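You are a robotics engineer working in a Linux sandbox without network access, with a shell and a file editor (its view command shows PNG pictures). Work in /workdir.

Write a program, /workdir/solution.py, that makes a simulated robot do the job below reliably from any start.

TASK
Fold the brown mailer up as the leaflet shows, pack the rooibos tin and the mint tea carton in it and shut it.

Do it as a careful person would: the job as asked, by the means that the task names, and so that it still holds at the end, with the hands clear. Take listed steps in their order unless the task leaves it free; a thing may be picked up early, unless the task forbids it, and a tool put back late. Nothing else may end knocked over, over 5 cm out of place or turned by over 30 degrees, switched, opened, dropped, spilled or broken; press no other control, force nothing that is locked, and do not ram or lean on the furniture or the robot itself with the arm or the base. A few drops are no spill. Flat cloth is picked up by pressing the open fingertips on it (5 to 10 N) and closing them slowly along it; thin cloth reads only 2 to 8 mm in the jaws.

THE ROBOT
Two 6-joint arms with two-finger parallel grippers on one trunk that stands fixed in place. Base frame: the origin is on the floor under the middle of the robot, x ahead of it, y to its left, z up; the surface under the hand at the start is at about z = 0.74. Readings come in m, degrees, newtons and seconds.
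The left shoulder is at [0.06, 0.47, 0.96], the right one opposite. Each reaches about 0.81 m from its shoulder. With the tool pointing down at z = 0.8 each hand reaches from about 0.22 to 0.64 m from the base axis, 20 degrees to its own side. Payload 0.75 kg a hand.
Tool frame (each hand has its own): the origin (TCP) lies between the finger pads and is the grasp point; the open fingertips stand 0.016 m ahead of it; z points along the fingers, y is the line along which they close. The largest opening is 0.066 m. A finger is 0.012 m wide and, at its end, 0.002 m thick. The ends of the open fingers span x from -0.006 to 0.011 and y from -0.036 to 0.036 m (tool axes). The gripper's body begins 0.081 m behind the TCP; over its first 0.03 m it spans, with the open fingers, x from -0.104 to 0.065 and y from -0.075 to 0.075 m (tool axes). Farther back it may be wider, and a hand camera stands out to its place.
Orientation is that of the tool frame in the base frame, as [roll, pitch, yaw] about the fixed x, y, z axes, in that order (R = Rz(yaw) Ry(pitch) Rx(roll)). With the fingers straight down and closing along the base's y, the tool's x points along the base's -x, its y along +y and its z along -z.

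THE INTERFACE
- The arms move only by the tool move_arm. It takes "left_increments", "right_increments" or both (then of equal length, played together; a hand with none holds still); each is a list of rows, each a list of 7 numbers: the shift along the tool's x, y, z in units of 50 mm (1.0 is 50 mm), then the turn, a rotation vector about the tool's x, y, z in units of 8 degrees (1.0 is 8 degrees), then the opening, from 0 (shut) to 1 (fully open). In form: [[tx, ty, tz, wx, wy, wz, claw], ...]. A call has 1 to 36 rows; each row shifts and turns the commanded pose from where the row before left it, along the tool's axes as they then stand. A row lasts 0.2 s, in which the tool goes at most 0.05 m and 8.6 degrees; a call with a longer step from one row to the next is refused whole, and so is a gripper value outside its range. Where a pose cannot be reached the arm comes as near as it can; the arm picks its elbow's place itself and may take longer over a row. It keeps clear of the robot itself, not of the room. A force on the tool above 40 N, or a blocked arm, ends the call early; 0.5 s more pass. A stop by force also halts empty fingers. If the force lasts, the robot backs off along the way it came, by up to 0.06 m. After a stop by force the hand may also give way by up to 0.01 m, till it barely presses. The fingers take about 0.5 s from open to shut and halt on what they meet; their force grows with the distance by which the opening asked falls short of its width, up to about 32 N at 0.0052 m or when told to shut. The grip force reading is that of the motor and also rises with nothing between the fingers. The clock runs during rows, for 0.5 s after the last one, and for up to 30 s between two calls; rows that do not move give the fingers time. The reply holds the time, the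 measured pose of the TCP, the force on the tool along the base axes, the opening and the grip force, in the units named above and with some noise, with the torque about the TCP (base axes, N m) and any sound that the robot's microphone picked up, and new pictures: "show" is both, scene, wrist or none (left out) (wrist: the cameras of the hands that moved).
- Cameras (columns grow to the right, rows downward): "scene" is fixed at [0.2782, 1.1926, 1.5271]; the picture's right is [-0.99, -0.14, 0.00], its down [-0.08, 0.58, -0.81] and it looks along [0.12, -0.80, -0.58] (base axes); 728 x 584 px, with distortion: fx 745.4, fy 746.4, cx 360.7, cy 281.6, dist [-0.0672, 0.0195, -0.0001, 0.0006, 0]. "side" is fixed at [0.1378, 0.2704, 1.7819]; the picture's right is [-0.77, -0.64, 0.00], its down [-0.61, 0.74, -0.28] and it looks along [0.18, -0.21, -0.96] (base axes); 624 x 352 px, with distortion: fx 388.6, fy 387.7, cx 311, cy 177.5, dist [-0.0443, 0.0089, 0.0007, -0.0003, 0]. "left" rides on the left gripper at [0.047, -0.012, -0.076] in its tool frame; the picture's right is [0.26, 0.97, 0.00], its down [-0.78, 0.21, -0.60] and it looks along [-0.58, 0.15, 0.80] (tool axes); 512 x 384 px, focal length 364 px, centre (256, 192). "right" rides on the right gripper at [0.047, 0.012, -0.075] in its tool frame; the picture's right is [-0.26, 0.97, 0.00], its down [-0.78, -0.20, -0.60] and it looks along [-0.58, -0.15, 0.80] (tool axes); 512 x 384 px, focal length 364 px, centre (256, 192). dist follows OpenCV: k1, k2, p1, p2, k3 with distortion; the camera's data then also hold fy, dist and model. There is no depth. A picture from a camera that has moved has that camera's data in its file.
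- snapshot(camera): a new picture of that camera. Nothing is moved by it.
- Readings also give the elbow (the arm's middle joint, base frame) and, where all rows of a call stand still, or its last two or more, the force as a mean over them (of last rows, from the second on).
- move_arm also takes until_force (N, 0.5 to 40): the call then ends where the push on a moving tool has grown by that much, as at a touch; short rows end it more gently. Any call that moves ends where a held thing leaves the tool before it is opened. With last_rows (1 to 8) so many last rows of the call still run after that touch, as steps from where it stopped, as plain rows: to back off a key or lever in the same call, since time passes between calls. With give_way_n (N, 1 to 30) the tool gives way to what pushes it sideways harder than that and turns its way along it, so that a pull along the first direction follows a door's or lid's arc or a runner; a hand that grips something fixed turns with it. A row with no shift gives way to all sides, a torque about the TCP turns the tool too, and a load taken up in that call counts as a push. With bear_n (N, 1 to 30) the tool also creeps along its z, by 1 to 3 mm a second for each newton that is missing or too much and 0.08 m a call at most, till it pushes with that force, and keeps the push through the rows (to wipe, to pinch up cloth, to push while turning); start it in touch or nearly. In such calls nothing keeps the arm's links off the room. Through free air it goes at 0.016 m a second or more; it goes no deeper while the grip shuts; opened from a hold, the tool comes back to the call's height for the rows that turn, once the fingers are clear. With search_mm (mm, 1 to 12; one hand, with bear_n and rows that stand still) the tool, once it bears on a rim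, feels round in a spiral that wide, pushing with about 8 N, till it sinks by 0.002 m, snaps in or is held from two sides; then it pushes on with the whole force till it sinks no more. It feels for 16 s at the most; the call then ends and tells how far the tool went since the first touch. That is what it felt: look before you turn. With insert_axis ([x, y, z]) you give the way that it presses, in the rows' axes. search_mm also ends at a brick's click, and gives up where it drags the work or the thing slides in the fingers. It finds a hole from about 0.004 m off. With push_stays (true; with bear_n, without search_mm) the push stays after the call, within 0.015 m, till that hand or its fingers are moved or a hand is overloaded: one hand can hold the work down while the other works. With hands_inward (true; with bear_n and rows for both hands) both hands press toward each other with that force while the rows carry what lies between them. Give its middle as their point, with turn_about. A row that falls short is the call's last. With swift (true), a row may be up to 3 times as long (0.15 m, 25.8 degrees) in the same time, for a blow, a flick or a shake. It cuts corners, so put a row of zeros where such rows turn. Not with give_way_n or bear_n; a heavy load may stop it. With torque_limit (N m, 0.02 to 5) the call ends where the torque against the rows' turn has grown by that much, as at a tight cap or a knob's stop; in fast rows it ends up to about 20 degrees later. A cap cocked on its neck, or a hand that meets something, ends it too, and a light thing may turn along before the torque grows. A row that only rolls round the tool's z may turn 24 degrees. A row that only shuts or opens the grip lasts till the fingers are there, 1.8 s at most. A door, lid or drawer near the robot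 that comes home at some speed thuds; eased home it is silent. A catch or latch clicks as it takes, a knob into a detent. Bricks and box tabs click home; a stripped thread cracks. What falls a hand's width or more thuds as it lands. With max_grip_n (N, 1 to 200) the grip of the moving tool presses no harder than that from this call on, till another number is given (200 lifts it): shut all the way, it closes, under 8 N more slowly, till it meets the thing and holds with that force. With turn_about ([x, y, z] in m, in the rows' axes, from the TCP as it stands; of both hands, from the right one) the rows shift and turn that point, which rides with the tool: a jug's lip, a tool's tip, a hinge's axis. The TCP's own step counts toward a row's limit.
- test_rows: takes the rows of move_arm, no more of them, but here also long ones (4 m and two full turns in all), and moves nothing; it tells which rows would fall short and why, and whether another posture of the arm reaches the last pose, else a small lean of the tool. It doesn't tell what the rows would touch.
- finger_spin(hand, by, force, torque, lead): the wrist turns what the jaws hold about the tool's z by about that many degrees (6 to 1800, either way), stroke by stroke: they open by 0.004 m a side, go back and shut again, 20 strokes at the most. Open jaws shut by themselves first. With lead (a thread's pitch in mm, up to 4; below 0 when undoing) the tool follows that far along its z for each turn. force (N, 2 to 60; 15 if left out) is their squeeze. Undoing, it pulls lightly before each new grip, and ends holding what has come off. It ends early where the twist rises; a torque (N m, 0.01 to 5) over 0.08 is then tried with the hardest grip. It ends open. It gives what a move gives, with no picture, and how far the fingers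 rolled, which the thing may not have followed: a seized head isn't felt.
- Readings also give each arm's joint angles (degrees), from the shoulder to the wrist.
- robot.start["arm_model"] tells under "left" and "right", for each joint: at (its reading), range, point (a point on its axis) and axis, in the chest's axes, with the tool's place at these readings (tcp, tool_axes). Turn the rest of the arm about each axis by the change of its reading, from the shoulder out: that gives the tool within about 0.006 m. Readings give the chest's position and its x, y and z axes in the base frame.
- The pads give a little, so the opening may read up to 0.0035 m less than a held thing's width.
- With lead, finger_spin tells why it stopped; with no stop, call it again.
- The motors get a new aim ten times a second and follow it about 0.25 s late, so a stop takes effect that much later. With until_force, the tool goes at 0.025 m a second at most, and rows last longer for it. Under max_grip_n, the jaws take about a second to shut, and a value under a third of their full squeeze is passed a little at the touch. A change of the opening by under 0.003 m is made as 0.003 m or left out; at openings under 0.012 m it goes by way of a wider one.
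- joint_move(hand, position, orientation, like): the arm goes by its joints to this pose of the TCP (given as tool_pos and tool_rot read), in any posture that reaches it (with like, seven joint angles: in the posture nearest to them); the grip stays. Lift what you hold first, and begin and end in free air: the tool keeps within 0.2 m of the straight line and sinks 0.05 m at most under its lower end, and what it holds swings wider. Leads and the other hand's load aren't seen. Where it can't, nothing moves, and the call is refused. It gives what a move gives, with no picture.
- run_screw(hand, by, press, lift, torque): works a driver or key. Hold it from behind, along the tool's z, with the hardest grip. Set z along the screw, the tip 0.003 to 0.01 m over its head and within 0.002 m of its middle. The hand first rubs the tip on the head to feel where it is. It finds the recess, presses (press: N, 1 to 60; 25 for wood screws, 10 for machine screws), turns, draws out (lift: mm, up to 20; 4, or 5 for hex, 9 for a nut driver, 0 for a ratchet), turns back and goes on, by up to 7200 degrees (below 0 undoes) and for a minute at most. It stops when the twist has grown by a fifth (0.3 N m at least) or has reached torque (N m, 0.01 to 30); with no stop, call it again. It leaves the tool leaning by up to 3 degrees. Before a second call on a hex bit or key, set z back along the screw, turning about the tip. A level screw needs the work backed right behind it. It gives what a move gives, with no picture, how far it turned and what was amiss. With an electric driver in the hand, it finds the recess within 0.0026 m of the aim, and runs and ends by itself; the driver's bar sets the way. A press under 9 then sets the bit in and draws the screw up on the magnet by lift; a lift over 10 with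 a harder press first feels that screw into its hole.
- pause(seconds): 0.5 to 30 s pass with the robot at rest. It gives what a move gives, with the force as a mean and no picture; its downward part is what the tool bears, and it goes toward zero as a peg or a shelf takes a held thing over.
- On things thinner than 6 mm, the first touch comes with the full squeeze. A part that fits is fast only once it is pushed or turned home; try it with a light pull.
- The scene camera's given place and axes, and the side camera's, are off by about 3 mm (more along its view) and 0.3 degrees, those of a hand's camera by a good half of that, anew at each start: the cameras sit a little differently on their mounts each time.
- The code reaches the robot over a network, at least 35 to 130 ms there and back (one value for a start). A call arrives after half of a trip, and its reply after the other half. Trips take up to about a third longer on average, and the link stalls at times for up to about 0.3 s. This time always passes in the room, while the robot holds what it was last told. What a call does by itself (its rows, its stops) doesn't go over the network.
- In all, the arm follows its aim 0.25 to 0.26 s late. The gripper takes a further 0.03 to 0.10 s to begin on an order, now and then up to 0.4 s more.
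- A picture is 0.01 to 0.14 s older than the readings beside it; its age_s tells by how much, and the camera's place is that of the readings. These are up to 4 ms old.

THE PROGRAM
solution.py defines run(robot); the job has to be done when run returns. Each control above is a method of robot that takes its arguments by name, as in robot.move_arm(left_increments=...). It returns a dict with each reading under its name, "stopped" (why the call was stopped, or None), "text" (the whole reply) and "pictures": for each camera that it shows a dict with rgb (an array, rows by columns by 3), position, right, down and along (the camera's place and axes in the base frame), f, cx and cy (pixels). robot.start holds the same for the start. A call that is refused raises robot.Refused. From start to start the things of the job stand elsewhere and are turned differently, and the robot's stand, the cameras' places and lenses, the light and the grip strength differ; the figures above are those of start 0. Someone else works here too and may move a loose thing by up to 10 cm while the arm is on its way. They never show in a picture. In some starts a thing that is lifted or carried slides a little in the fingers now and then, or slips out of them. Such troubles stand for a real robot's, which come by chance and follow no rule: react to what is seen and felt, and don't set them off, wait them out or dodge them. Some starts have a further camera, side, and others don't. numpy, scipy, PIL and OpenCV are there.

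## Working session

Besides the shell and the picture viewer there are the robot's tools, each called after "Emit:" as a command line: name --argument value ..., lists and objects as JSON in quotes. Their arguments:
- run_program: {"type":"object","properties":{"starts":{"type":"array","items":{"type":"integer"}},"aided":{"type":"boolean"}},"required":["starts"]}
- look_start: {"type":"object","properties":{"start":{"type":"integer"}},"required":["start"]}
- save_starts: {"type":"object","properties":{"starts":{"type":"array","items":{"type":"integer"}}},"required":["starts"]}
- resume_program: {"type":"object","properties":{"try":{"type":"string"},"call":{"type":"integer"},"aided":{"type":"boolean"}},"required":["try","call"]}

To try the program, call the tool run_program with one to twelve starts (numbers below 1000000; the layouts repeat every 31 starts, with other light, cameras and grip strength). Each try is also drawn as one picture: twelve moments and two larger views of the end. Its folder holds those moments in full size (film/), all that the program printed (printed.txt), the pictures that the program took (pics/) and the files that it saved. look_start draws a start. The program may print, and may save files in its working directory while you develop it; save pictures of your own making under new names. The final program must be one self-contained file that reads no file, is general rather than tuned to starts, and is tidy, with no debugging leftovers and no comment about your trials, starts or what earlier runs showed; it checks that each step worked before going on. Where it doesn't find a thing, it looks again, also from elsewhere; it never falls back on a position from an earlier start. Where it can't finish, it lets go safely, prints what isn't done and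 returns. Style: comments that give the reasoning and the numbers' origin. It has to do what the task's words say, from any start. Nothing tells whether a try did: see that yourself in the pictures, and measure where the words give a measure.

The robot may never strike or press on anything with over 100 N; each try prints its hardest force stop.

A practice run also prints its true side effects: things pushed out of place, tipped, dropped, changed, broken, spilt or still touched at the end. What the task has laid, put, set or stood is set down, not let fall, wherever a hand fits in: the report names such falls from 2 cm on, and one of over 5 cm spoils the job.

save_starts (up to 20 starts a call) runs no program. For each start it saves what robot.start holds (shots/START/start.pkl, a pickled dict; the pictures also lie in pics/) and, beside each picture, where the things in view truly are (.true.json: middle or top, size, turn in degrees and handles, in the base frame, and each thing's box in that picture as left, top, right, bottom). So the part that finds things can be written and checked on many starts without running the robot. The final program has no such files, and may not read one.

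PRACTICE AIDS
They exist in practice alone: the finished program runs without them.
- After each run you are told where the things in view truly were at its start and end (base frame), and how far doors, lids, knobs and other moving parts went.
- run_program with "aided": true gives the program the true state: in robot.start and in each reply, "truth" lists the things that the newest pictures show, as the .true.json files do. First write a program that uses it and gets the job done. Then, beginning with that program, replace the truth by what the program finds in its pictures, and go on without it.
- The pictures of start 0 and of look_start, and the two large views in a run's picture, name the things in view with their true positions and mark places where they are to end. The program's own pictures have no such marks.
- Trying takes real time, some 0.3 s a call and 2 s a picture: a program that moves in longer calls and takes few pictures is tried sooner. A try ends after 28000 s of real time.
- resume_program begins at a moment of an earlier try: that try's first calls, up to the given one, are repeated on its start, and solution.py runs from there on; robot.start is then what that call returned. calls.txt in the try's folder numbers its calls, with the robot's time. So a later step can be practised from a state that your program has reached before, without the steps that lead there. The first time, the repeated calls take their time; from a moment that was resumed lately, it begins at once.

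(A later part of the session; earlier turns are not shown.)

Emit:
run_program --starts '[100,101,102,103,104,105,106,107,108,109,110,111]' --aided true

```text
start 100: the program ran to its end; ended at 950 s after 381 calls; force stops 0; side effects: none; picture: runs/088_start100/film.png
truly, at the start (base frame, m): brown mailer middle [0.33, 0.035, 0.741], turned -118.0 degrees; rooibos tin middle [0.23, 0.249, 0.749], turned 11.0 degrees; brown mailer inside top [0.333, 0.033, 0.743], turned -118.0 degrees; mint tea carton middle [0.245, -0.286, 0.749], turned 89.0 degrees; brown mailer right back ear middle [0.349, -0.112, 0.741], turned to 0.0 degrees (shut 90.0, open 0.0); brown mailer left front ear middle [0.31, 0.181, 0.741], turned to -0.0 degrees (shut 90.0, open 0.0); brown mailer left outer wall middle [0.391, 0.149, 0.741], turned to -0.0 degrees (shut 90.0, open 0.0); brown mailer right outer wall middle [0.268, -0.08, 0.741], turned to -0.0 degrees (shut 90.0, open 0.0); brown mailer left wall top middle [0.407, 0.18, 0.741], turned to 0.0 degrees (shut 90.0, open 0.0); brown mailer right wall top middle [0.252, -0.111, 0.741], turned to 0.0 degrees (shut 90.0, open 0.0); brown mailer front wall middle [0.252, 0.076, 0.741], turned to 0.0 degrees (shut 90.0, open 0.0); brown mailer right lid wing middle [0.432, -0.145, 0.741], turned to 0.0 degrees (shut 90.0, open 0.0); brown mailer right inner wall middle [0.236, -0.141, 0.741], turned to 0.0 degrees (shut 90.0, open 0.0); brown mailer left inner wall middle [0.424, 0.21, 0.741], turned to 0.0 degrees (shut 90.0, open 0.0); brown mailer back wall middle [0.407, -0.007, 0.741], turned to -0.0 degrees (shut 90.0, open 0.0); brown mailer left back ear middle [0.463, 0.1, 0.741], turned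 to 0.0 degrees (shut 90.0, open 0.0)
truly, at the end (base frame, m): brown mailer middle [0.373, -0.004, 0.741], turned -91.0 degrees; rooibos tin middle [0.376, 0.029, 0.752], turned 179.0 degrees; brown mailer inside top [0.377, -0.004, 0.743], turned -91.0 degrees; mint tea carton middle [0.371, -0.04, 0.752], turned 179.0 degrees; brown mailer right wall top middle [0.371, -0.099, 0.805], turned to 80.6 degrees (shut 90.0, open 0.0); brown mailer left wall top middle [0.375, 0.091, 0.805], turned to 80.3 degrees (shut 90.0, open 0.0); brown mailer right outer wall middle [0.371, -0.102, 0.773], turned to 89.6 degrees (shut 90.0, open 0.0); brown mailer right back ear middle [0.402, -0.1, 0.771], turned to 89.5 degrees (shut 90.0, open 0.0); brown mailer right inner wall middle [0.371, -0.095, 0.775], turned to 98.6 degrees (shut 90.0, open 0.0); brown mailer left outer wall middle [0.375, 0.095, 0.773], turned to 89.6 degrees (shut 90.0, open 0.0); brown mailer right front ear middle [0.34, -0.098, 0.772], turned to 89.5 degrees (shut 90.0, open 0.0); brown mailer right lid wing middle [0.373, -0.088, 0.779], turned to 97.9 degrees (shut 90.0, open 0.0); brown mailer left inner wall middle [0.375, 0.087, 0.775], turned to 99.0 degrees (shut 90.0, open 0.0); brown mailer left front ear middle [0.343, 0.092, 0.772], turned to 89.5 degrees (shut 90.0, open 0.0); brown mailer left back ear middle [0.406, 0.09, 0.771], turned to 89.5 degrees (shut 90.0, open 0.0); brown mailer left lid wing middle [0.376, 0.082, 0.779], turned to 92.3 degrees (shut 90.0, open 0.0)
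truly, parts that move: brown mailer right back ear turns from 90 (shut) to 0 (open) degrees: 0 at the start, -13.4 to 172 on the way, 89.5 at the end; brown mailer left front ear turns from 90 (shut) to 0 (open) degrees: -0 at the start, -32.4 to 172 on the way, 89.5 at the end; brown mailer left outer wall turns from 90 (shut) to 0 (open) degrees: -0 at the start, -0.1 to 90.6 on the way, 89.6 at the end; brown mailer right outer wall turns from 90 (shut) to 0 (open) degrees: -0 at the start, -0.1 to 91.6 on the way, 89.6 at the end; brown mailer left wall top turns from 90 (shut) to 0 (open) degrees: 0 at the start, -0.2 to 98.2 on the way, 80.3 at the end; brown mailer right wall top turns from 90 (shut) to 0 (open) degrees: 0 at the start, -0.3 to 96.6 on the way, 80.6 at the end; brown mailer front wall turns from 90 (shut) to 0 (open) degrees: 0 at the start, 0 to 148 on the way, 89.4 at the end; brown mailer right lid wing turns from 90 (shut) to 0 (open) degrees: 0 at the start, 0 to 172 on the way, 97.9 at the end

start 101: the program ran to its end; ended at 902 s after 352 calls; force stops 0; side effects: none; picture: runs/088_start101/film.png
truly, at the start (base frame, m): brown mailer middle [0.336, -0.042, 0.741], turned -116.0 degrees; rooibos tin middle [0.239, 0.307, 0.749], turned 78.0 degrees; brown mailer inside top [0.339, -0.044, 0.743], turned -116.0 degrees; mint tea carton middle [0.342, -0.293, 0.749], turned 42.0 degrees; brown mailer left front ear middle [0.311, 0.104, 0.741], turned to -0.0 degrees (shut 90.0, open 0.0); brown mailer left outer wall middle [0.393, 0.074, 0.741], turned to -0.0 degrees (shut 90.0, open 0.0); brown mailer left wall top middle [0.409, 0.106, 0.741], turned to 0.0 degrees (shut 90.0, open 0.0); brown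 mailer right outer wall middle [0.278, -0.159, 0.741], turned to -0.0 degrees (shut 90.0, open 0.0); brown mailer right back ear middle [0.36, -0.188, 0.741], turned to 0.0 degrees (shut 90.0, open 0.0); brown mailer right wall top middle [0.263, -0.19, 0.741], turned to 0.0 degrees (shut 90.0, open 0.0); brown mailer left inner wall middle [0.424, 0.136, 0.741], turned to 0.0 degrees (shut 90.0, open 0.0); brown mailer right inner wall middle [0.248, -0.221, 0.741], turned to 0.0 degrees (shut 90.0, open 0.0); brown mailer front wall middle [0.257, -0.003, 0.741], turned to 0.0 degrees (shut 90.0, open 0.0); brown mailer left back ear middle [0.467, 0.027, 0.741], turned to 0.0 degrees (shut 90.0, open 0.0); brown mailer back wall middle [0.415, -0.081, 0.741], turned to -0.0 degrees (shut 90.0, open 0.0); brown mailer right lid wing middle [0.444, -0.219, 0.741], turned to 0.0 degrees (shut 90.0, open 0.0)
truly, at the end (base frame, m): brown mailer middle [0.368, -0.005, 0.741], turned -91.0 degrees; rooibos tin middle [0.367, 0.029, 0.752], turned 179.0 degrees; brown mailer inside top [0.372, -0.005, 0.743], turned -91.0 degrees; mint tea carton middle [0.371, -0.04, 0.752], turned 180.0 degrees; brown mailer right wall top middle [0.367, -0.1, 0.805], turned to 80.8 degrees (shut 90.0, open 0.0); brown mailer left wall top middle [0.37, 0.09, 0.805], turned to 81.1 degrees (shut 90.0, open 0.0); brown mailer right outer wall middle [0.366, -0.104, 0.773], turned to 89.6 degrees (shut 90.0, open 0.0); brown mailer left outer wall middle [0.37, 0.093, 0.773], turned to 89.6 degrees (shut 90.0, open 0.0); brown mailer right back ear middle [0.397, -0.101, 0.771], turned to 89.5 degrees (shut 90.0, open 0.0); brown mailer right inner wall middle [0.367, -0.097, 0.775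], turned to 98.5 degrees (shut 90.0, open 0.0); brown mailer right lid wing middle [0.368, -0.089, 0.779], turned to 98.4 degrees (shut 90.0, open 0.0); brown mailer left inner wall middle [0.37, 0.086, 0.775], turned to 98.2 degrees (shut 90.0, open 0.0); brown mailer left back ear middle [0.401, 0.089, 0.771], turned to 89.5 degrees (shut 90.0, open 0.0); brown mailer left lid wing middle [0.371, 0.079, 0.779], turned to 98.1 degrees (shut 90.0, open 0.0); brown mailer lid middle [0.369, -0.005, 0.802], turned to 91.5 degrees (shut 90.0, open 0.0); brown mailer back wall middle [0.424, -0.006, 0.773], turned to 90.9 degrees (shut 90.0, open 0.0)
truly, parts that move: brown mailer left front ear turns from 90 (shut) to 0 (open) degrees: -0 at the start, -27.9 to 172 on the way, 89.6 at the end; brown mailer left outer wall turns from 90 (shut) to 0 (open) degrees: -0 at the start, -0 to 90.6 on the way, 89.6 at the end; brown mailer left wall top turns from 90 (shut) to 0 (open) degrees: 0 at the start, -0.1 to 98.5 on the way, 81.1 at the end; brown mailer right outer wall turns from 90 (shut) to 0 (open) degrees: -0 at the start, -0.1 to 91.3 on the way, 89.6 at the end; brown mailer right back ear turns from 90 (shut) to 0 (open) degrees: 0 at the start, -12 to 172 on the way, 89.5 at the end; brown mailer right wall top turns from 90 (shut) to 0 (open) degrees: 0 at the start, -1.7 to 95 on the way, 80.8 at the end; brown mailer left inner wall turns from 90 (shut) to 0 (open) degrees: 0 at the start, 0 to 104.6 on the way, 98.2 at the end; brown mailer right inner wall turns from 90 (shut) to 0 (open) degrees: 0 at the start, -0.1 to 107.1 on the way, 98.5 at the end

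start 102: the program ran to its end; ended at 928 s after 363 calls; force stops 0; side effects: none; picture: runs/088_start102/film.png
truly, at the start (base frame, m): brown mailer middle [0.299, -0.002, 0.741], turned -82.0 degrees; rooibos tin middle [0.412, 0.345, 0.749], turned 14.0 degrees; brown mailer inside top [0.303, -0.001, 0.743], turned -82.0 degrees; mint tea carton middle [0.445, -0.3, 0.749], turned 177.0 degrees; brown mailer right outer wall middle [0.316, -0.13, 0.741], turned to -0.0 degrees (shut 90.0, open 0.0); brown mailer right wall top middle [0.321, -0.165, 0.741], turned to 0.0 degrees (shut 90.0, open 0.0); brown mailer right back ear middle [0.401, -0.109, 0.741], turned to 0.0 degrees (shut 90.0, open 0.0); brown mailer right inner wall middle [0.326, -0.199, 0.741], turned to 0.0 degrees (shut 90.0, open 0.0); brown mailer left outer wall middle [0.282, 0.127, 0.741], turned to -0.0 degrees (shut 90.0, open 0.0); brown mailer left back ear middle [0.369, 0.129, 0.741], turned to 0.0 degrees (shut 90.0, open 0.0); brown mailer left wall top middle [0.277, 0.162, 0.741], turned to 0.0 degrees (shut 90.0, open 0.0); brown mailer right front ear middle [0.229, -0.132, 0.741], turned to -0.0 degrees (shut 90.0, open 0.0); brown mailer left inner wall middle [0.272, 0.196, 0.741], turned to 0.0 degrees (shut 90.0, open 0.0); brown mailer back wall middle [0.386, 0.01, 0.741], turned to -0.0 degrees (shut 90.0, open 0.0); brown mailer left front ear middle [0.197, 0.106, 0.741], turned to -0.0 degrees (shut 90.0, open 0.0); brown mailer right lid wing middle [0.487, -0.088, 0.741], turned to 0.0 degrees (shut 90.0, open 0.0)
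truly, at the end (base frame, m): brown mailer middle [0.368, -0.001, 0.741], turned -90.0 degrees; rooibos tin middle [0.368, 0.032, 0.752], turned 0.0 degrees; brown mailer inside top [0.372, -0.001, 0.743], turned -90.0 degrees; mint tea carton middle [0.37, -0.035, 0.752], turned 1.0 degrees; brown mailer right wall top middle [0.367, -0.096, 0.805], turned to 80.7 degrees (shut 90.0, open 0.0); brown mailer left wall top middle [0.368, 0.094, 0.805], turned to 81.1 degrees (shut 90.0, open 0.0); brown mailer right outer wall middle [0.367, -0.1, 0.773], turned to 89.6 degrees (shut 90.0, open 0.0); brown mailer right inner wall middle [0.367, -0.092, 0.775], turned to 98.5 degrees (shut 90.0, open 0.0); brown mailer right back ear middle [0.398, -0.096, 0.771], turned to 89.5 degrees (shut 90.0, open 0.0); brown mailer left outer wall middle [0.368, 0.097, 0.773], turned to 89.6 degrees (shut 90.0, open 0.0); brown mailer right front ear middle [0.335, -0.096, 0.772], turned to 89.5 degrees (shut 90.0, open 0.0); brown mailer right lid wing middle [0.368, -0.085, 0.779], turned to 98.1 degrees (shut 90.0, open 0.0); brown mailer left inner wall middle [0.368, 0.09, 0.775], turned to 98.1 degrees (shut 90.0, open 0.0); brown mailer left back ear middle [0.399, 0.094, 0.771], turned to 89.5 degrees (shut 90.0, open 0.0); brown mailer left front ear middle [0.336, 0.094, 0.772], turned to 89.5 degrees (shut 90.0, open 0.0); brown mailer left lid wing middle [0.369, 0.083, 0.779], turned to 98.0 degrees (shut 90.0, open 0.0)
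truly, parts that move: brown mailer right outer wall turns from 90 (shut) to 0 (open) degrees: -0 at the start, -0.1 to 91 on the way, 89.6 at the end; brown mailer right wall top turns from 90 (shut) to 0 (open) degrees: 0 at the start, -1.2 to 96.5 on the way, 80.7 at the end; brown mailer right back ear turns from 90 (shut) to 0 (open) degrees: 0 at the start, -13.4 to 172 on the way, 89.5 at the end; brown mailer right inner wall turns from 90 (shut) to 0 (open) degrees: 0 at the start, -0.6 to 110.2 on the way, 98.5 at the end; brown mailer left outer wall turns from 90 (shut) to 0 (open) degrees: -0 at the start, -0 to 90.6 on the way, 89.6 at the end; brown mailer left back ear turns from 90 (shut) to 0 (open) degrees: 0 at the start, -27.7 to 172 on the way, 89.5 at the end; brown mailer left wall top turns from 90 (shut) to 0 (open) degrees: 0 at the start, -0.1 to 98.7 on the way, 81.1 at the end; brown mailer right front ear turns from 90 (shut) to 0 (open) degrees: -0 at the start, -35.8 to 172 on the way, 89.5 at the end

start 103: the program ran to its end; ended at 828 s after 340 calls; force stops 1, the hardest at 40 N; side effects: none; picture: runs/088_start103/film.png
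truly, at the start (base frame, m): brown mailer middle [0.374, -0.092, 0.741], turned -69.0 degrees; rooibos tin middle [0.345, 0.251, 0.749], turned -3.0 degrees; brown mailer inside top [0.378, -0.09, 0.743], turned -69.0 degrees; mint tea carton middle [0.341, -0.385, 0.749], turned 109.0 degrees; brown mailer left wall top middle [0.314, 0.062, 0.741], turned to 0.0 degrees (shut 90.0, open 0.0); brown mailer left inner wall middle [0.302, 0.094, 0.741], turned to 0.0 degrees (shut 90.0, open 0.0); brown mailer left outer wall middle [0.327, 0.03, 0.741], turned to -0.0 degrees (shut 90.0, open 0.0); brown mailer left back ear middle [0.411, 0.052, 0.741], turned to 0.0 degrees (shut 90.0, open 0.0); brown mailer left front ear middle [0.25, -0.011, 0.741], turned to -0.0 degrees (shut 90.0, open 0.0); brown mailer left lid wing middle [0.497, 0.075, 0.741], turned to 0.0 degrees (shut 90.0, open 0.0); brown mailer back wall middle [0.456, -0.06, 0.741], turned to -0.0 degrees (shut 90.0, open 0.0); brown mailer front wall middle [0.292, -0.123, 0.741], turned to 0.0 degrees (shut 90.0, open 0.0); brown mailer lid middle [0.537, -0.028, 0.741], turned to -0.0 degrees (shut 90.0, open 0.0); brown mailer right front ear middle [0.337, -0.235, 0.741], turned to -0.0 degrees (shut 90.0, open 0.0); brown mailer right outer wall middle [0.421, -0.213, 0.741], turned to -0.0 degrees (shut 90.0, open 0.0); brown mailer right wall top middle [0.434, -0.245, 0.741], turned to 0.0 degrees (shut 90.0, open 0.0)
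truly, at the end (base frame, m): brown mailer middle [0.357, 0.001, 0.741], turned -94.0 degrees; rooibos tin middle [0.257, 0.285, 0.749], turned 0.0 degrees; brown mailer inside top [0.361, 0.001, 0.743], turned -94.0 degrees; mint tea carton middle [0.348, -0.397, 0.749], turned 180.0 degrees; brown mailer right wall top middle [0.347, -0.147, 0.785], turned to 32.6 degrees (shut 90.0, open 0.0); brown mailer left inner wall middle [0.37, 0.2, 0.742], turned to 0.0 degrees (shut 90.0, open 0.0); brown mailer right inner wall middle [0.348, -0.125, 0.809], turned to 65.1 degrees (shut 90.0, open 0.0); brown mailer left wall top middle [0.368, 0.166, 0.742], turned to -0.1 degrees (shut 90.0, open 0.0); brown mailer right lid wing middle [0.423, -0.114, 0.859], turned to -0.0 degrees (shut 90.0, open 0.0); brown mailer right outer wall middle [0.348, -0.122, 0.762], turned to 39.3 degrees (shut 90.0, open 0.0); brown mailer left lid wing middle [0.437, 0.106, 0.859], turned to 2.0 degrees (shut 90.0, open 0.0); brown mailer left outer wall middle [0.366, 0.131, 0.742], turned to 0.1 degrees (shut 90.0, open 0.0); brown mailer right front ear middle [0.31, -0.099, 0.776], turned to 70.3 degrees (shut 90.0, open 0.0); brown mailer right back ear middle [0.387, -0.095, 0.775], turned to 93.4 degrees (shut 90.0, open 0.0); brown mailer left front ear middle [0.324, 0.095, 0.776], turned to 98.0 degrees (shut 90.0, open 0.0); brown mailer left back ear middle [0.399, 0.09, 0.775], turned to 97.8 degrees (shut 90.0, open 0.0)
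truly, parts that move: brown mailer left wall top turns from 90 (shut) to 0 (open) degrees: 0 at the start, -0.2 to 0.4 on the way, -0.1 at the end; brown mailer left inner wall turns from 90 (shut) to 0 (open) degrees: 0 at the start, 0 to 0.2 on the way, 0 at the end; brown mailer left outer wall turns from 90 (shut) to 0 (open) degrees: -0 at the start, -0.1 to 0.5 on the way, 0.1 at the end; brown mailer left back ear turns from 90 (shut) to 0 (open) degrees: 0 at the start, -27.8 to 172 on the way, 97.8 at the end; brown mailer left front ear turns from 90 (shut) to 0 (open) degrees: -0 at the start, -15.7 to 172 on the way, 98 at the end; brown mailer left lid wing turns from 90 (shut) to 0 (open) degrees: 0 at the start, -17.9 to 22.8 on the way, 2 at the end; brown mailer back wall turns from 90 (shut) to 0 (open) degrees: -0 at the start, -0.1 to 148.2 on the way, 81.6 at the end; brown mailer front wall turns from 90 (shut) to 0 (open) degrees: 0 at the start, 0 to 141.7 on the way, 76.9 at the end

start 104: the program ran to its end; ended at 929 s after 354 calls; force stops 1, the hardest at 40 N; side effects: none; picture: runs/088_start104/film.png
truly, at the start (base frame, m): brown mailer middle [0.354, 0.094, 0.741], turned -83.0 degrees; rooibos tin middle [0.331, 0.455, 0.749], turned -171.0 degrees; brown mailer inside top [0.358, 0.095, 0.743], turned -83.0 degrees; mint tea carton middle [0.4, -0.228, 0.749], turned -47.0 degrees; brown mailer left inner wall middle [0.33, 0.292, 0.741], turned to 0.0 degrees (shut 90.0, open 0.0); brown mailer left wall top middle [0.334, 0.258, 0.741], turned to 0.0 degrees (shut 90.0, open 0.0); brown mailer right front ear middle [0.282, -0.035, 0.741], turned to -0.0 degrees (shut 90.0, open 0.0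); brown mailer left back ear middle [0.425, 0.224, 0.741], turned to 0.0 degrees (shut 90.0, open 0.0); brown mailer left outer wall middle [0.338, 0.224, 0.741], turned to -0.0 degrees (shut 90.0, open 0.0); brown mailer right outer wall middle [0.37, -0.035, 0.741], turned to -0.0 degrees (shut 90.0, open 0.0); brown mailer right wall top middle [0.374, -0.069, 0.741], turned to 0.0 degrees (shut 90.0, open 0.0); brown mailer front wall middle [0.267, 0.084, 0.741], turned to 0.0 degrees (shut 90.0, open 0.0); brown mailer left lid wing middle [0.514, 0.225, 0.741], turned to 0.0 degrees (shut 90.0, open 0.0); brown mailer right inner wall middle [0.378, -0.103, 0.741], turned to 0.0 degrees (shut 90.0, open 0.0); brown mailer left front ear middle [0.253, 0.203, 0.741], turned to -0.0 degrees (shut 90.0, open 0.0); brown mailer right back ear middle [0.454, -0.014, 0.741], turned to 0.0 degrees (shut 90.0, open 0.0)
truly, at the end (base frame, m): brown mailer middle [0.36, 0.013, 0.741], turned -90.0 degrees; rooibos tin middle [0.331, 0.455, 0.749], turned -171.0 degrees; brown mailer inside top [0.364, 0.013, 0.743], turned -90.0 degrees; mint tea carton middle [0.259, -0.287, 0.749], turned -180.0 degrees; brown mailer right wall top middle [0.361, -0.128, 0.792], turned to 32.7 degrees (shut 90.0, open 0.0); brown mailer left inner wall middle [0.359, 0.212, 0.742], turned to -0.0 degrees (shut 90.0, open 0.0); brown mailer right inner wall middle [0.361, -0.1, 0.808], turned to 74.0 degrees (shut 90.0, open 0.0); brown mailer left wall top middle [0.359, 0.178, 0.742], turned to -0.0 degrees (shut 90.0, open 0.0); brown mailer left lid wing middle [0.428, 0.124, 0.859], turned to 2.2 degrees (shut 90.0, open 0.0); brown mailer right lid wing middle [0.431, -0.096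, 0.859], turned to -0.4 degrees (shut 90.0, open 0.0); brown mailer right outer wall middle [0.361, -0.106, 0.765], turned to 48.1 degrees (shut 90.0, open 0.0); brown mailer left outer wall middle [0.359, 0.143, 0.742], turned to 0.5 degrees (shut 90.0, open 0.0); brown mailer right front ear middle [0.323, -0.084, 0.776], turned to 85.1 degrees (shut 90.0, open 0.0); brown mailer right back ear middle [0.396, -0.081, 0.774], turned to 90.0 degrees (shut 90.0, open 0.0); brown mailer left front ear middle [0.322, 0.104, 0.776], turned to 98.4 degrees (shut 90.0, open 0.0); brown mailer left back ear middle [0.395, 0.105, 0.774], turned to 97.8 degrees (shut 90.0, open 0.0)
truly, parts that move: brown mailer left inner wall turns from 90 (shut) to 0 (open) degrees: 0 at the start, 0 to 0.1 on the way, -0 at the end; brown mailer left wall top turns from 90 (shut) to 0 (open) degrees: 0 at the start, -0.2 to 0.7 on the way, -0 at the end; brown mailer right front ear turns from 90 (shut) to 0 (open) degrees: -0 at the start, -20.6 to 172 on the way, 85.1 at the end; brown mailer left back ear turns from 90 (shut) to 0 (open) degrees: 0 at the start, -28 to 172 on the way, 97.8 at the end; brown mailer left outer wall turns from 90 (shut) to 0 (open) degrees: -0 at the start, -0.1 to 0.6 on the way, 0.5 at the end; brown mailer right outer wall turns from 90 (shut) to 0 (open) degrees: -0 at the start, -0 to 91.8 on the way, 48.1 at the end; brown mailer right wall top turns from 90 (shut) to 0 (open) degrees: 0 at the start, -1.5 to 69.8 on the way, 32.7 at the end; brown mailer front wall turns from 90 (shut) to 0 (open) degrees: 0 at the start, 0 to 143.6 on the way, 81.8 at the end

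start 105: the program ran to its end; ended at 1016 s after 374 calls; force stops 2, the hardest at 40 N; side effects: none; picture: runs/088_start105/film.png
truly, at the start (base frame, m): brown mailer middle [0.324, -0.135, 0.741], turned -124.0 degrees; rooibos tin middle [0.475, 0.134, 0.749], turned 116.0 degrees; brown mailer inside top [0.327, -0.137, 0.743], turned -124.0 degrees; mint tea carton middle [0.32, -0.421, 0.749], turned -47.0 degrees; brown mailer right lid wing middle [0.407, -0.324, 0.741], turned to 0.0 degrees (shut 90.0, open 0.0); brown mailer right back ear middle [0.329, -0.283, 0.741], turned to 0.0 degrees (shut 90.0, open 0.0); brown mailer left front ear middle [0.319, 0.013, 0.741], turned to -0.0 degrees (shut 90.0, open 0.0); brown mailer left wall top middle [0.416, 0.002, 0.741], turned to 0.0 degrees (shut 90.0, open 0.0); brown mailer left outer wall middle [0.396, -0.027, 0.741], turned to -0.0 degrees (shut 90.0, open 0.0); brown mailer left inner wall middle [0.435, 0.03, 0.741], turned to 0.0 degrees (shut 90.0, open 0.0); brown mailer right wall top middle [0.232, -0.272, 0.741], turned to 0.0 degrees (shut 90.0, open 0.0); brown mailer right inner wall middle [0.213, -0.3, 0.741], turned to 0.0 degrees (shut 90.0, open 0.0); brown mailer right outer wall middle [0.251, -0.243, 0.741], turned to -0.0 degrees (shut 90.0, open 0.0); brown mailer lid middle [0.468, -0.232, 0.741], turned to -0.0 degrees (shut 90.0, open 0.0); brown mailer back wall middle [0.397, -0.184, 0.741], turned to -0.0 degrees (shut 90.0, open 0.0); brown mailer front wall middle [0.251, -0.086, 0.741], turned to 0.0 degrees (shut 90.0, open 0.0)
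truly, at the end (base frame, m): brown mailer middle [0.369, -0.014, 0.741], turned -91.0 degrees; rooibos tin middle [0.376, 0.02, 0.752], turned 180.0 degrees; brown mailer inside top [0.373, -0.014, 0.743], turned -91.0 degrees; mint tea carton middle [0.369, -0.056, 0.752], turned 179.0 degrees; brown mailer right wall top middle [0.366, -0.109, 0.805], turned to 82.2 degrees (shut 90.0, open 0.0); brown mailer left wall top middle [0.371, 0.081, 0.805], turned to 86.1 degrees (shut 90.0, open 0.0); brown mailer right outer wall middle [0.366, -0.112, 0.773], turned to 89.6 degrees (shut 90.0, open 0.0); brown mailer right back ear middle [0.397, -0.11, 0.771], turned to 89.5 degrees (shut 90.0, open 0.0); brown mailer right inner wall middle [0.366, -0.105, 0.774], turned to 97.1 degrees (shut 90.0, open 0.0); brown mailer left outer wall middle [0.371, 0.085, 0.773], turned to 89.6 degrees (shut 90.0, open 0.0); brown mailer right front ear middle [0.335, -0.108, 0.772], turned to 89.5 degrees (shut 90.0, open 0.0); brown mailer right lid wing middle [0.368, -0.099, 0.779], turned to 93.8 degrees (shut 90.0, open 0.0); brown mailer left front ear middle [0.339, 0.082, 0.772], turned to 89.5 degrees (shut 90.0, open 0.0); brown mailer left inner wall middle [0.371, 0.078, 0.774], turned to 93.2 degrees (shut 90.0, open 0.0); brown mailer left back ear middle [0.402, 0.08, 0.771], turned to 89.5 degrees (shut 90.0, open 0.0); brown mailer left lid wing middle [0.372, 0.07, 0.779], turned to 98.0 degrees (shut 90.0, open 0.0)
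truly, parts that move: brown mailer right lid wing turns from 90 (shut) to 0 (open) degrees: 0 at the start, 0 to 165.5 on the way, 93.8 at the end; brown mailer right back ear turns from 90 (shut) to 0 (open) degrees: 0 at the start, -12.4 to 172 on the way, 89.5 at the end; brown mailer left front ear turns from 90 (shut) to 0 (open) degrees: -0 at the start, -29.1 to 172 on the way, 89.5 at the end; brown mailer left wall top turns from 90 (shut) to 0 (open) degrees: 0 at the start, -0.1 to 98.5 on the way, 86.1 at the end; brown mailer left outer wall turns from 90 (shut) to 0 (open) degrees: -0 at the start, -0.1 to 90.6 on the way, 89.6 at the end; brown mailer left inner wall turns from 90 (shut) to 0 (open) degrees: 0 at the start, -0.1 to 104.7 on the way, 93.2 at the end; brown mailer right wall top turns from 90 (shut) to 0 (open) degrees: 0 at the start, -0.2 to 96.1 on the way, 82.2 at the end; brown mailer right inner wall turns from 90 (shut) to 0 (open) degrees: 0 at the start, -0.1 to 111.9 on the way, 97.1 at the end

start 106: the program ran to its end; ended at 874 s after 353 calls; force stops 2, the hardest at 40 N; side effects: none; picture: runs/088_start106/film.png
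truly, at the start (base frame, m): brown mailer middle [0.292, 0.003, 0.741], turned -104.0 degrees; rooibos tin middle [0.378, 0.35, 0.749], turned 60.0 degrees; brown mailer inside top [0.296, 0.002, 0.743], turned -104.0 degrees; mint tea carton middle [0.375, -0.289, 0.749], turned 169.0 degrees; brown mailer left inner wall middle [0.341, 0.196, 0.741], turned to 0.0 degrees (shut 90.0, open 0.0); brown mailer left wall top middle [0.333, 0.163, 0.741], turned to 0.0 degrees (shut 90.0, open 0.0); brown mailer left outer wall middle [0.324, 0.129, 0.741], turned to -0.0 degrees (shut 90.0, open 0.0); brown mailer left back ear middle [0.406, 0.098, 0.741], turned to 0.0 degrees (shut 90.0, open 0.0); brown mailer left front ear middle [0.238, 0.141, 0.741], turned to -0.0 degrees (shut 90.0, open 0.0); brown mailer right outer wall middle [0.26, -0.123, 0.741], turned to -0.0 degrees (shut 90.0, open 0.0); brown mailer right wall top middle [0.251, -0.157, 0.741], turned to 0.0 degrees (shut 90.0, open 0.0); brown mailer right inner wall middle [0.242, -0.19, 0.741], turned to 0.0 degrees (shut 90.0, open 0.0); brown mailer right back ear middle [0.346, -0.135, 0.741], turned to 0.0 degrees (shut 90.0, open 0.0); brown mailer right front ear middle [0.178, -0.091, 0.741], turned to -0.0 degrees (shut 90.0, open 0.0); brown mailer left lid wing middle [0.489, 0.066, 0.741], turned to 0.0 degrees (shut 90.0, open 0.0); brown mailer back wall middle [0.377, -0.019, 0.741], turned to -0.0 degrees (shut 90.0, open 0.0)
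truly, at the end (base frame, m): brown mailer middle [0.362, 0.006, 0.741], turned -91.0 degrees; rooibos tin middle [0.458, 0.322, 0.749], turned -179.0 degrees; brown mailer inside top [0.366, 0.006, 0.743], turned -91.0 degrees; mint tea carton middle [0.457, -0.322, 0.749], turned 0.0 degrees; brown mailer right wall top middle [0.36, -0.138, 0.79], turned to 31.0 degrees (shut 90.0, open 0.0); brown mailer left inner wall middle [0.364, 0.205, 0.742], turned to 0.0 degrees (shut 90.0, open 0.0); brown mailer right inner wall middle [0.361, -0.114, 0.812], turned to 65.7 degrees (shut 90.0, open 0.0); brown mailer left wall top middle [0.364, 0.171, 0.742], turned to -0.1 degrees (shut 90.0, open 0.0); brown mailer right lid wing middle [0.429, -0.105, 0.859], turned to -0.6 degrees (shut 90.0, open 0.0); brown mailer left lid wing middle [0.431, 0.115, 0.859], turned to 1.6 degrees (shut 90.0, open 0.0); brown mailer right outer wall middle [0.361, -0.115, 0.764], turned to 45.2 degrees (shut 90.0, open 0.0); brown mailer left outer wall middle [0.363, 0.136, 0.742], turned to 0.1 degrees (shut 90.0, open 0.0); brown mailer right front ear middle [0.312, -0.1, 0.778], turned to 63.7 degrees (shut 90.0, open 0.0); brown mailer right back ear middle [0.396, -0.088, 0.774], turned to 94.4 degrees (shut 90.0, open 0.0); brown mailer left front ear middle [0.316, 0.098, 0.779], turned to 97.8 degrees (shut 90.0, open 0.0); brown mailer left back ear middle [0.398, 0.097, 0.774], turned to 98.2 degrees (shut 90.0, open 0.0)
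truly, parts that move: brown mailer left inner wall turns from 90 (shut) to 0 (open) degrees: 0 at the start, 0 to 0.1 on the way, 0 at the end; brown mailer left wall top turns from 90 (shut) to 0 (open) degrees: 0 at the start, -0.2 to 0.6 on the way, -0.1 at the end; brown mailer left outer wall turns from 90 (shut) to 0 (open) degrees: -0 at the start, -0.1 to 0.8 on the way, 0.1 at the end; brown mailer left back ear turns from 90 (shut) to 0 (open) degrees: 0 at the start, -26.9 to 172 on the way, 98.2 at the end; brown mailer left front ear turns from 90 (shut) to 0 (open) degrees: -0 at the start, -15.5 to 172 on the way, 97.8 at the end; brown mailer right outer wall turns from 90 (shut) to 0 (open) degrees: -0 at the start, -0.1 to 91.8 on the way, 45.2 at the end; brown mailer right wall top turns from 90 (shut) to 0 (open) degrees: 0 at the start, -0.5 to 53.4 on the way, 31 at the end; brown mailer right inner wall turns from 90 (shut) to 0 (open) degrees: 0 at the start, -0.1 to 110.3 on the way, 65.7 at the end

start 107: the program ran to its end; ended at 900 s after 346 calls; force stops 0; side effects: none; picture: runs/088_start107/film.png
truly, at the start (base frame, m): brown mailer middle [0.298, 0.042, 0.741], turned -121.0 degrees; rooibos tin middle [0.253, 0.346, 0.749], turned 160.0 degrees; brown mailer inside top [0.302, 0.04, 0.743], turned -121.0 degrees; mint tea carton middle [0.378, -0.339, 0.749], turned -125.0 degrees; brown mailer right back ear middle [0.311, -0.106, 0.741], turned to 0.0 degrees (shut 90.0, open 0.0); brown mailer right lid wing middle [0.391, -0.143, 0.741], turned to 0.0 degrees (shut 90.0, open 0.0); brown mailer right outer wall middle [0.231, -0.07, 0.741], turned to -0.0 degrees (shut 90.0, open 0.0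); brown mailer back wall middle [0.374, -0.004, 0.741], turned to -0.0 degrees (shut 90.0, open 0.0); brown mailer right wall top middle [0.213, -0.1, 0.741], turned to 0.0 degrees (shut 90.0, open 0.0); brown mailer lid middle [0.448, -0.048, 0.741], turned to -0.0 degrees (shut 90.0, open 0.0); brown mailer right inner wall middle [0.196, -0.129, 0.741], turned to 0.0 degrees (shut 90.0, open 0.0); brown mailer left front ear middle [0.286, 0.189, 0.741], turned to -0.0 degrees (shut 90.0, open 0.0); brown mailer left outer wall middle [0.366, 0.153, 0.741], turned to -0.0 degrees (shut 90.0, open 0.0); brown mailer left wall top middle [0.383, 0.183, 0.741], turned to 0.0 degrees (shut 90.0, open 0.0); brown mailer tuck flap middle [0.519, -0.091, 0.741], turned to -0.0 degrees (shut 90.0, open 0.0); brown mailer left inner wall middle [0.401, 0.212, 0.741], turned to 0.0 degrees (shut 90.0, open 0.0)
truly, at the end (base frame, m): brown mailer middle [0.365, 0.0, 0.741], turned -92.0 degrees; rooibos tin middle [0.369, 0.038, 0.752], turned -3.0 degrees; brown mailer inside top [0.369, 0.0, 0.743], turned -92.0 degrees; mint tea carton middle [0.364, -0.033, 0.752], turned 179.0 degrees; brown mailer right wall top middle [0.362, -0.095, 0.805], turned to 79.9 degrees (shut 90.0, open 0.0); brown mailer left wall top middle [0.368, 0.095, 0.805], turned to 81.4 degrees (shut 90.0, open 0.0); brown mailer right outer wall middle [0.362, -0.099, 0.773], turned to 89.6 degrees (shut 90.0, open 0.0); brown mailer right back ear middle [0.393, -0.096, 0.771], turned to 89.5 degrees (shut 90.0, open 0.0); brown mailer right inner wall middle [0.362, -0.092, 0.775], turned to 99.4 degrees (shut 90.0, open 0.0); brown mailer left outer wall middle [0.368, 0.098, 0.773],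 turned to 89.6 degrees (shut 90.0, open 0.0); brown mailer right front ear middle [0.33, -0.094, 0.772], turned to 89.5 degrees (shut 90.0, open 0.0); brown mailer right lid wing middle [0.363, -0.084, 0.779], turned to 98.1 degrees (shut 90.0, open 0.0); brown mailer left front ear middle [0.336, 0.096, 0.772], turned to 89.5 degrees (shut 90.0, open 0.0); brown mailer left inner wall middle [0.368, 0.091, 0.775], turned to 97.9 degrees (shut 90.0, open 0.0); brown mailer left back ear middle [0.399, 0.094, 0.771], turned to 89.5 degrees (shut 90.0, open 0.0); brown mailer left lid wing middle [0.369, 0.083, 0.779], turned to 98.0 degrees (shut 90.0, open 0.0)
truly, parts that move: brown mailer right back ear turns from 90 (shut) to 0 (open) degrees: 0 at the start, -12.1 to 172 on the way, 89.5 at the end; brown mailer right lid wing turns from 90 (shut) to 0 (open) degrees: 0 at the start, 0 to 172 on the way, 98.1 at the end; brown mailer right outer wall turns from 90 (shut) to 0 (open) degrees: -0 at the start, -0 to 91.5 on the way, 89.6 at the end; brown mailer back wall turns from 90 (shut) to 0 (open) degrees: -0 at the start, -0.1 to 146.6 on the way, 90.9 at the end; brown mailer right wall top turns from 90 (shut) to 0 (open) degrees: 0 at the start, -1.6 to 91.5 on the way, 79.9 at the end; brown mailer lid turns from 90 (shut) to 0 (open) degrees: -0 at the start, -4 to 91.5 on the way, 91.5 at the end; brown mailer right inner wall turns from 90 (shut) to 0 (open) degrees: 0 at the start, -0.1 to 109.1 on the way, 99.4 at the end; brown mailer left front ear turns from 90 (shut) to 0 (open) degrees: -0 at the start, -25.3 to 172 on the way, 89.5 at the end

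start 108: the program ran to its end; ended at 994 s after 393 calls; force stops 0; side effects: none; picture: runs/088_start108/film.png
truly, at the start (base frame, m): brown mailer middle [0.375, -0.126, 0.741], turned -102.0 degrees; rooibos tin middle [0.425, 0.18, 0.749], turned 27.0 degrees; brown mailer inside top [0.379, -0.127, 0.743], turned -102.0 degrees; mint tea carton middle [0.453, -0.42, 0.749], turned 146.0 degrees; brown mailer left front ear middle [0.314, 0.009, 0.741], turned to -0.0 degrees (shut 90.0, open 0.0); brown mailer left wall top middle [0.408, 0.035, 0.741], turned to 0.0 degrees (shut 90.0, open 0.0); brown mailer left outer wall middle [0.401, 0.001, 0.741], turned to -0.0 degrees (shut 90.0, open 0.0); brown mailer left inner wall middle [0.415, 0.069, 0.741], turned to 0.0 degrees (shut 90.0, open 0.0); brown mailer front wall middle [0.289, -0.108, 0.741], turned to 0.0 degrees (shut 90.0, open 0.0); thick post middle [0.355, -0.648, 0.808], turned -90.0 degrees; brown mailer right inner wall middle [0.334, -0.321, 0.741], turned to 0.0 degrees (shut 90.0, open 0.0); brown mailer right wall top middle [0.341, -0.288, 0.741], turned to 0.0 degrees (shut 90.0, open 0.0); brown mailer left back ear middle [0.484, -0.026, 0.741], turned to 0.0 degrees (shut 90.0, open 0.0); brown mailer right back ear middle [0.435, -0.261, 0.741], turned to 0.0 degrees (shut 90.0, open 0.0); thin post middle [0.299, -0.648, 0.8], turned -90.0 degrees; brown mailer right lid wing middle [0.524, -0.269, 0.741], turned to 0.0 degrees (shut 90.0, open 0.0)
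truly, at the end (base frame, m): brown mailer middle [0.373, -0.002, 0.741], turned -94.0 degrees; rooibos tin middle [0.378, 0.034, 0.752], turned 175.0 degrees; mint tea carton middle [0.373, -0.036, 0.752], turned 176.0 degrees; brown mailer right wall top middle [0.365, -0.097, 0.805], turned to 79.8 degrees (shut 90.0, open 0.0); brown mailer left wall top middle [0.38, 0.093, 0.805], turned to 79.9 degrees (shut 90.0, open 0.0); brown mailer right outer wall middle [0.365, -0.1, 0.773], turned to 89.6 degrees (shut 90.0, open 0.0); brown mailer left outer wall middle [0.38, 0.096, 0.773], turned to 89.6 degrees (shut 90.0, open 0.0); brown mailer right inner wall middle [0.366, -0.093, 0.775], turned to 99.5 degrees (shut 90.0, open 0.0); brown mailer left front ear middle [0.348, 0.096, 0.772], turned to 89.5 degrees (shut 90.0, open 0.0); brown mailer left inner wall middle [0.38, 0.089, 0.775], turned to 99.3 degrees (shut 90.0, open 0.0); brown mailer right front ear middle [0.334, -0.094, 0.772], turned to 89.5 degrees (shut 90.0, open 0.0); brown mailer right lid wing middle [0.367, -0.085, 0.779], turned to 97.9 degrees (shut 90.0, open 0.0); brown mailer left back ear middle [0.411, 0.091, 0.771], turned to 89.5 degrees (shut 90.0, open 0.0); brown mailer left lid wing middle [0.38, 0.082, 0.779], turned to 98.1 degrees (shut 90.0, open 0.0); brown mailer lid middle [0.373, -0.002, 0.802], turned to 91.5 degrees (shut 90.0, open 0.0); brown mailer back wall middle [0.428, -0.006, 0.773], turned to 90.9 degrees (shut 90.0, open 0.0)
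truly, parts that move: brown mailer left front ear turns from 90 (shut) to 0 (open) degrees: -0 at the start, -33.4 to 172 on the way, 89.5 at the end; brown mailer left wall top turns from 90 (shut) to 0 (open) degrees: 0 at the start, -0.1 to 98.6 on the way, 79.9 at the end; brown mailer left outer wall turns from 90 (shut) to 0 (open) degrees: -0 at the start, -0.1 to 90.6 on the way, 89.6 at the end; brown mailer left inner wall turns from 90 (shut) to 0 (open) degrees: 0 at the start, 0 to 104.8 on the way, 99.3 at the end; brown mailer front wall turns from 90 (shut) to 0 (open) degrees: 0 at the start, 0 to 148.3 on the way, 89.3 at the end; brown mailer right inner wall turns from 90 (shut) to 0 (open) degrees: 0 at the start, 0 to 109.1 on the way, 99.5 at the end; brown mailer right wall top turns from 90 (shut) to 0 (open) degrees: 0 at the start, -0.1 to 91.9 on the way, 79.8 at the end; brown mailer left back ear turns from 90 (shut) to 0 (open) degrees: 0 at the start, -27.8 to 172 on the way, 89.5 at the end

start 109: the program ran to its end; ended at 889 s after 338 calls; force stops 0; side effects: none; picture: runs/088_start109/film.png
truly, at the start (base frame, m): brown mailer middle [0.327, -0.076, 0.741], turned -75.0 degrees; rooibos tin middle [0.401, 0.263, 0.749], turned 117.0 degrees; brown mailer inside top [0.331, -0.075, 0.743], turned -75.0 degrees; mint tea carton middle [0.439, -0.484, 0.749], turned 57.0 degrees; brown mailer right inner wall middle [0.379, -0.268, 0.741], turned to 0.0 degrees (shut 90.0, open 0.0); brown mailer right wall top middle [0.37, -0.235, 0.741], turned to 0.0 degrees (shut 90.0, open 0.0); brown mailer right outer wall middle [0.361, -0.201, 0.741], turned to -0.0 degrees (shut 90.0, open 0.0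); brown mailer left wall top middle [0.284, 0.083, 0.741], turned to 0.0 degrees (shut 90.0, open 0.0); brown mailer left outer wall middle [0.293, 0.05, 0.741], turned to -0.0 degrees (shut 90.0, open 0.0); brown mailer left inner wall middle [0.275, 0.116, 0.741], turned to 0.0 degrees (shut 90.0, open 0.0); brown mailer right front ear middle [0.274, -0.214, 0.741], turned to -0.0 degrees (shut 90.0, open 0.0); brown mailer left front ear middle [0.212, 0.017, 0.741], turned to -0.0 degrees (shut 90.0, open 0.0); brown mailer left back ear middle [0.379, 0.063, 0.741], turned to 0.0 degrees (shut 90.0, open 0.0); brown mailer right back ear middle [0.442, -0.169, 0.741], turned to 0.0 degrees (shut 90.0, open 0.0); thick post middle [0.355, -0.598, 0.808], turned -90.0 degrees; brown mailer front wall middle [0.242, -0.099, 0.741], turned to 0.0 degrees (shut 90.0, open 0.0)
truly, at the end (base frame, m): brown mailer middle [0.372, -0.007, 0.741], turned -89.0 degrees; rooibos tin middle [0.37, 0.026, 0.752], turned 1.0 degrees; brown mailer inside top [0.376, -0.007, 0.743], turned -89.0 degrees; mint tea carton middle [0.373, -0.046, 0.752], turned -179.0 degrees; brown mailer right wall top middle [0.373, -0.103, 0.805], turned to 79.8 degrees (shut 90.0, open 0.0); brown mailer left wall top middle [0.372, 0.088, 0.805], turned to 80.6 degrees (shut 90.0, open 0.0); brown mailer right outer wall middle [0.373, -0.106, 0.773], turned to 89.6 degrees (shut 90.0, open 0.0); brown mailer left outer wall middle [0.372, 0.091, 0.773], turned to 89.6 degrees (shut 90.0, open 0.0); brown mailer right inner wall middle [0.373, -0.099, 0.775], turned to 99.4 degrees (shut 90.0, open 0.0); brown mailer right front ear middle [0.341, -0.103, 0.772], turned to 89.5 degrees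 (shut 90.0, open 0.0); brown mailer right back ear middle [0.404, -0.102, 0.771], turned to 89.5 degrees (shut 90.0, open 0.0); brown mailer left inner wall middle [0.372, 0.084, 0.775], turned to 98.7 degrees (shut 90.0, open 0.0); brown mailer right lid wing middle [0.374, -0.091, 0.779], turned to 98.2 degrees (shut 90.0, open 0.0); brown mailer left back ear middle [0.402, 0.088, 0.771], turned to 89.5 degrees (shut 90.0, open 0.0); brown mailer left front ear middle [0.34, 0.087, 0.772], turned to 89.5 degrees (shut 90.0, open 0.0); brown mailer left lid wing middle [0.373, 0.077, 0.779], turned to 97.0 degrees (shut 90.0, open 0.0)
truly, parts that move: brown mailer right inner wall turns from 90 (shut) to 0 (open) degrees: 0 at the start, -0.1 to 106.4 on the way, 99.4 at the end; brown mailer right wall top turns from 90 (shut) to 0 (open) degrees: 0 at the start, -0.1 to 90.6 on the way, 79.8 at the end; brown mailer right outer wall turns from 90 (shut) to 0 (open) degrees: -0 at the start, -0.1 to 90.9 on the way, 89.6 at the end; brown mailer left wall top turns from 90 (shut) to 0 (open) degrees: 0 at the start, -0.2 to 98.5 on the way, 80.6 at the end; brown mailer left outer wall turns from 90 (shut) to 0 (open) degrees: -0 at the start, -0 to 90.6 on the way, 89.6 at the end; brown mailer left inner wall turns from 90 (shut) to 0 (open) degrees: 0 at the start, -0.1 to 105.3 on the way, 98.7 at the end; brown mailer right front ear turns from 90 (shut) to 0 (open) degrees: -0 at the start, -29.6 to 172 on the way, 89.5 at the end; brown mailer left front ear turns from 90 (shut) to 0 (open) degrees: -0 at the start, -29.6 to 172 on the way, 89.5 at the end

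start 110: the program ran to its end; ended at 1067 s after 445 calls; force stops 2, the hardest at 40 N; side effects: none; picture: runs/088_start110/film.png
truly, at the start (base frame, m): brown mailer middle [0.361, -0.008, 0.741], turned -57.0 degrees; rooibos tin middle [0.352, 0.271, 0.749], turned 124.0 degrees; brown mailer inside top [0.364, -0.006, 0.743], turned -57.0 degrees; mint tea carton middle [0.422, -0.299, 0.749], turned -146.0 degrees; brown mailer left lid wing middle [0.448, 0.179, 0.741], turned to 0.0 degrees (shut 90.0, open 0.0); brown mailer left back ear middle [0.369, 0.14, 0.741], turned to 0.0 degrees (shut 90.0, open 0.0); brown mailer right front ear middle [0.352, -0.156, 0.741], turned to -0.0 degrees (shut 90.0, open 0.0); brown mailer right wall top middle [0.45, -0.147, 0.741], turned to 0.0 degrees (shut 90.0, open 0.0); brown mailer left wall top middle [0.271, 0.131, 0.741], turned to 0.0 degrees (shut 90.0, open 0.0); brown mailer left outer wall middle [0.29, 0.102, 0.741], turned to -0.0 degrees (shut 90.0, open 0.0); brown mailer right outer wall middle [0.431, -0.117, 0.741], turned to -0.0 degrees (shut 90.0, open 0.0); brown mailer right inner wall middle [0.468, -0.175, 0.741], turned to 0.0 degrees (shut 90.0, open 0.0); brown mailer lid middle [0.507, 0.086, 0.741], turned to -0.0 degrees (shut 90.0, open 0.0); brown mailer left inner wall middle [0.253, 0.16, 0.741], turned to 0.0 degrees (shut 90.0, open 0.0); brown mailer back wall middle [0.435, 0.04, 0.741], turned to -0.0 degrees (shut 90.0, open 0.0); brown mailer tuck flap middle [0.577, 0.131, 0.741], turned to -0.0 degrees (shut 90.0, open 0.0)
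truly, at the end (base frame, m): brown mailer middle [0.377, -0.006, 0.741], turned -90.0 degrees; rooibos tin middle [0.379, 0.038, 0.752], turned -3.0 degrees; mint tea carton middle [0.38, -0.039, 0.752], turned -1.0 degrees; brown mailer right wall top middle [0.377, -0.101, 0.805], turned to 79.8 degrees (shut 90.0, open 0.0); brown mailer left wall top middle [0.378, 0.089, 0.805], turned to 81.4 degrees (shut 90.0, open 0.0); brown mailer right outer wall middle [0.377, -0.104, 0.773], turned to 89.6 degrees (shut 90.0, open 0.0); brown mailer left outer wall middle [0.378, 0.093, 0.773], turned to 89.6 degrees (shut 90.0, open 0.0); brown mailer right inner wall middle [0.377, -0.097, 0.775], turned to 99.4 degrees (shut 90.0, open 0.0); brown mailer right back ear middle [0.408, -0.101, 0.771], turned to 89.5 degrees (shut 90.0, open 0.0); brown mailer left inner wall middle [0.378, 0.086, 0.775], turned to 97.9 degrees (shut 90.0, open 0.0); brown mailer right lid wing middle [0.378, -0.088, 0.779], turned to 102.8 degrees (shut 90.0, open 0.0); brown mailer left lid wing middle [0.379, 0.078, 0.779], turned to 98.1 degrees (shut 90.0, open 0.0); brown mailer lid middle [0.378, -0.006, 0.802], turned to 91.5 degrees (shut 90.0, open 0.0); brown mailer back wall middle [0.433, -0.006, 0.773], turned to 90.9 degrees (shut 90.0, open 0.0); brown mailer tuck flap middle [0.324, -0.005, 0.772], turned to 88.1 degrees (shut 90.0, open 0.0); brown mailer front wall middle [0.321, -0.005, 0.773], turned to 89.4 degrees (shut 90.0, open 0.0)
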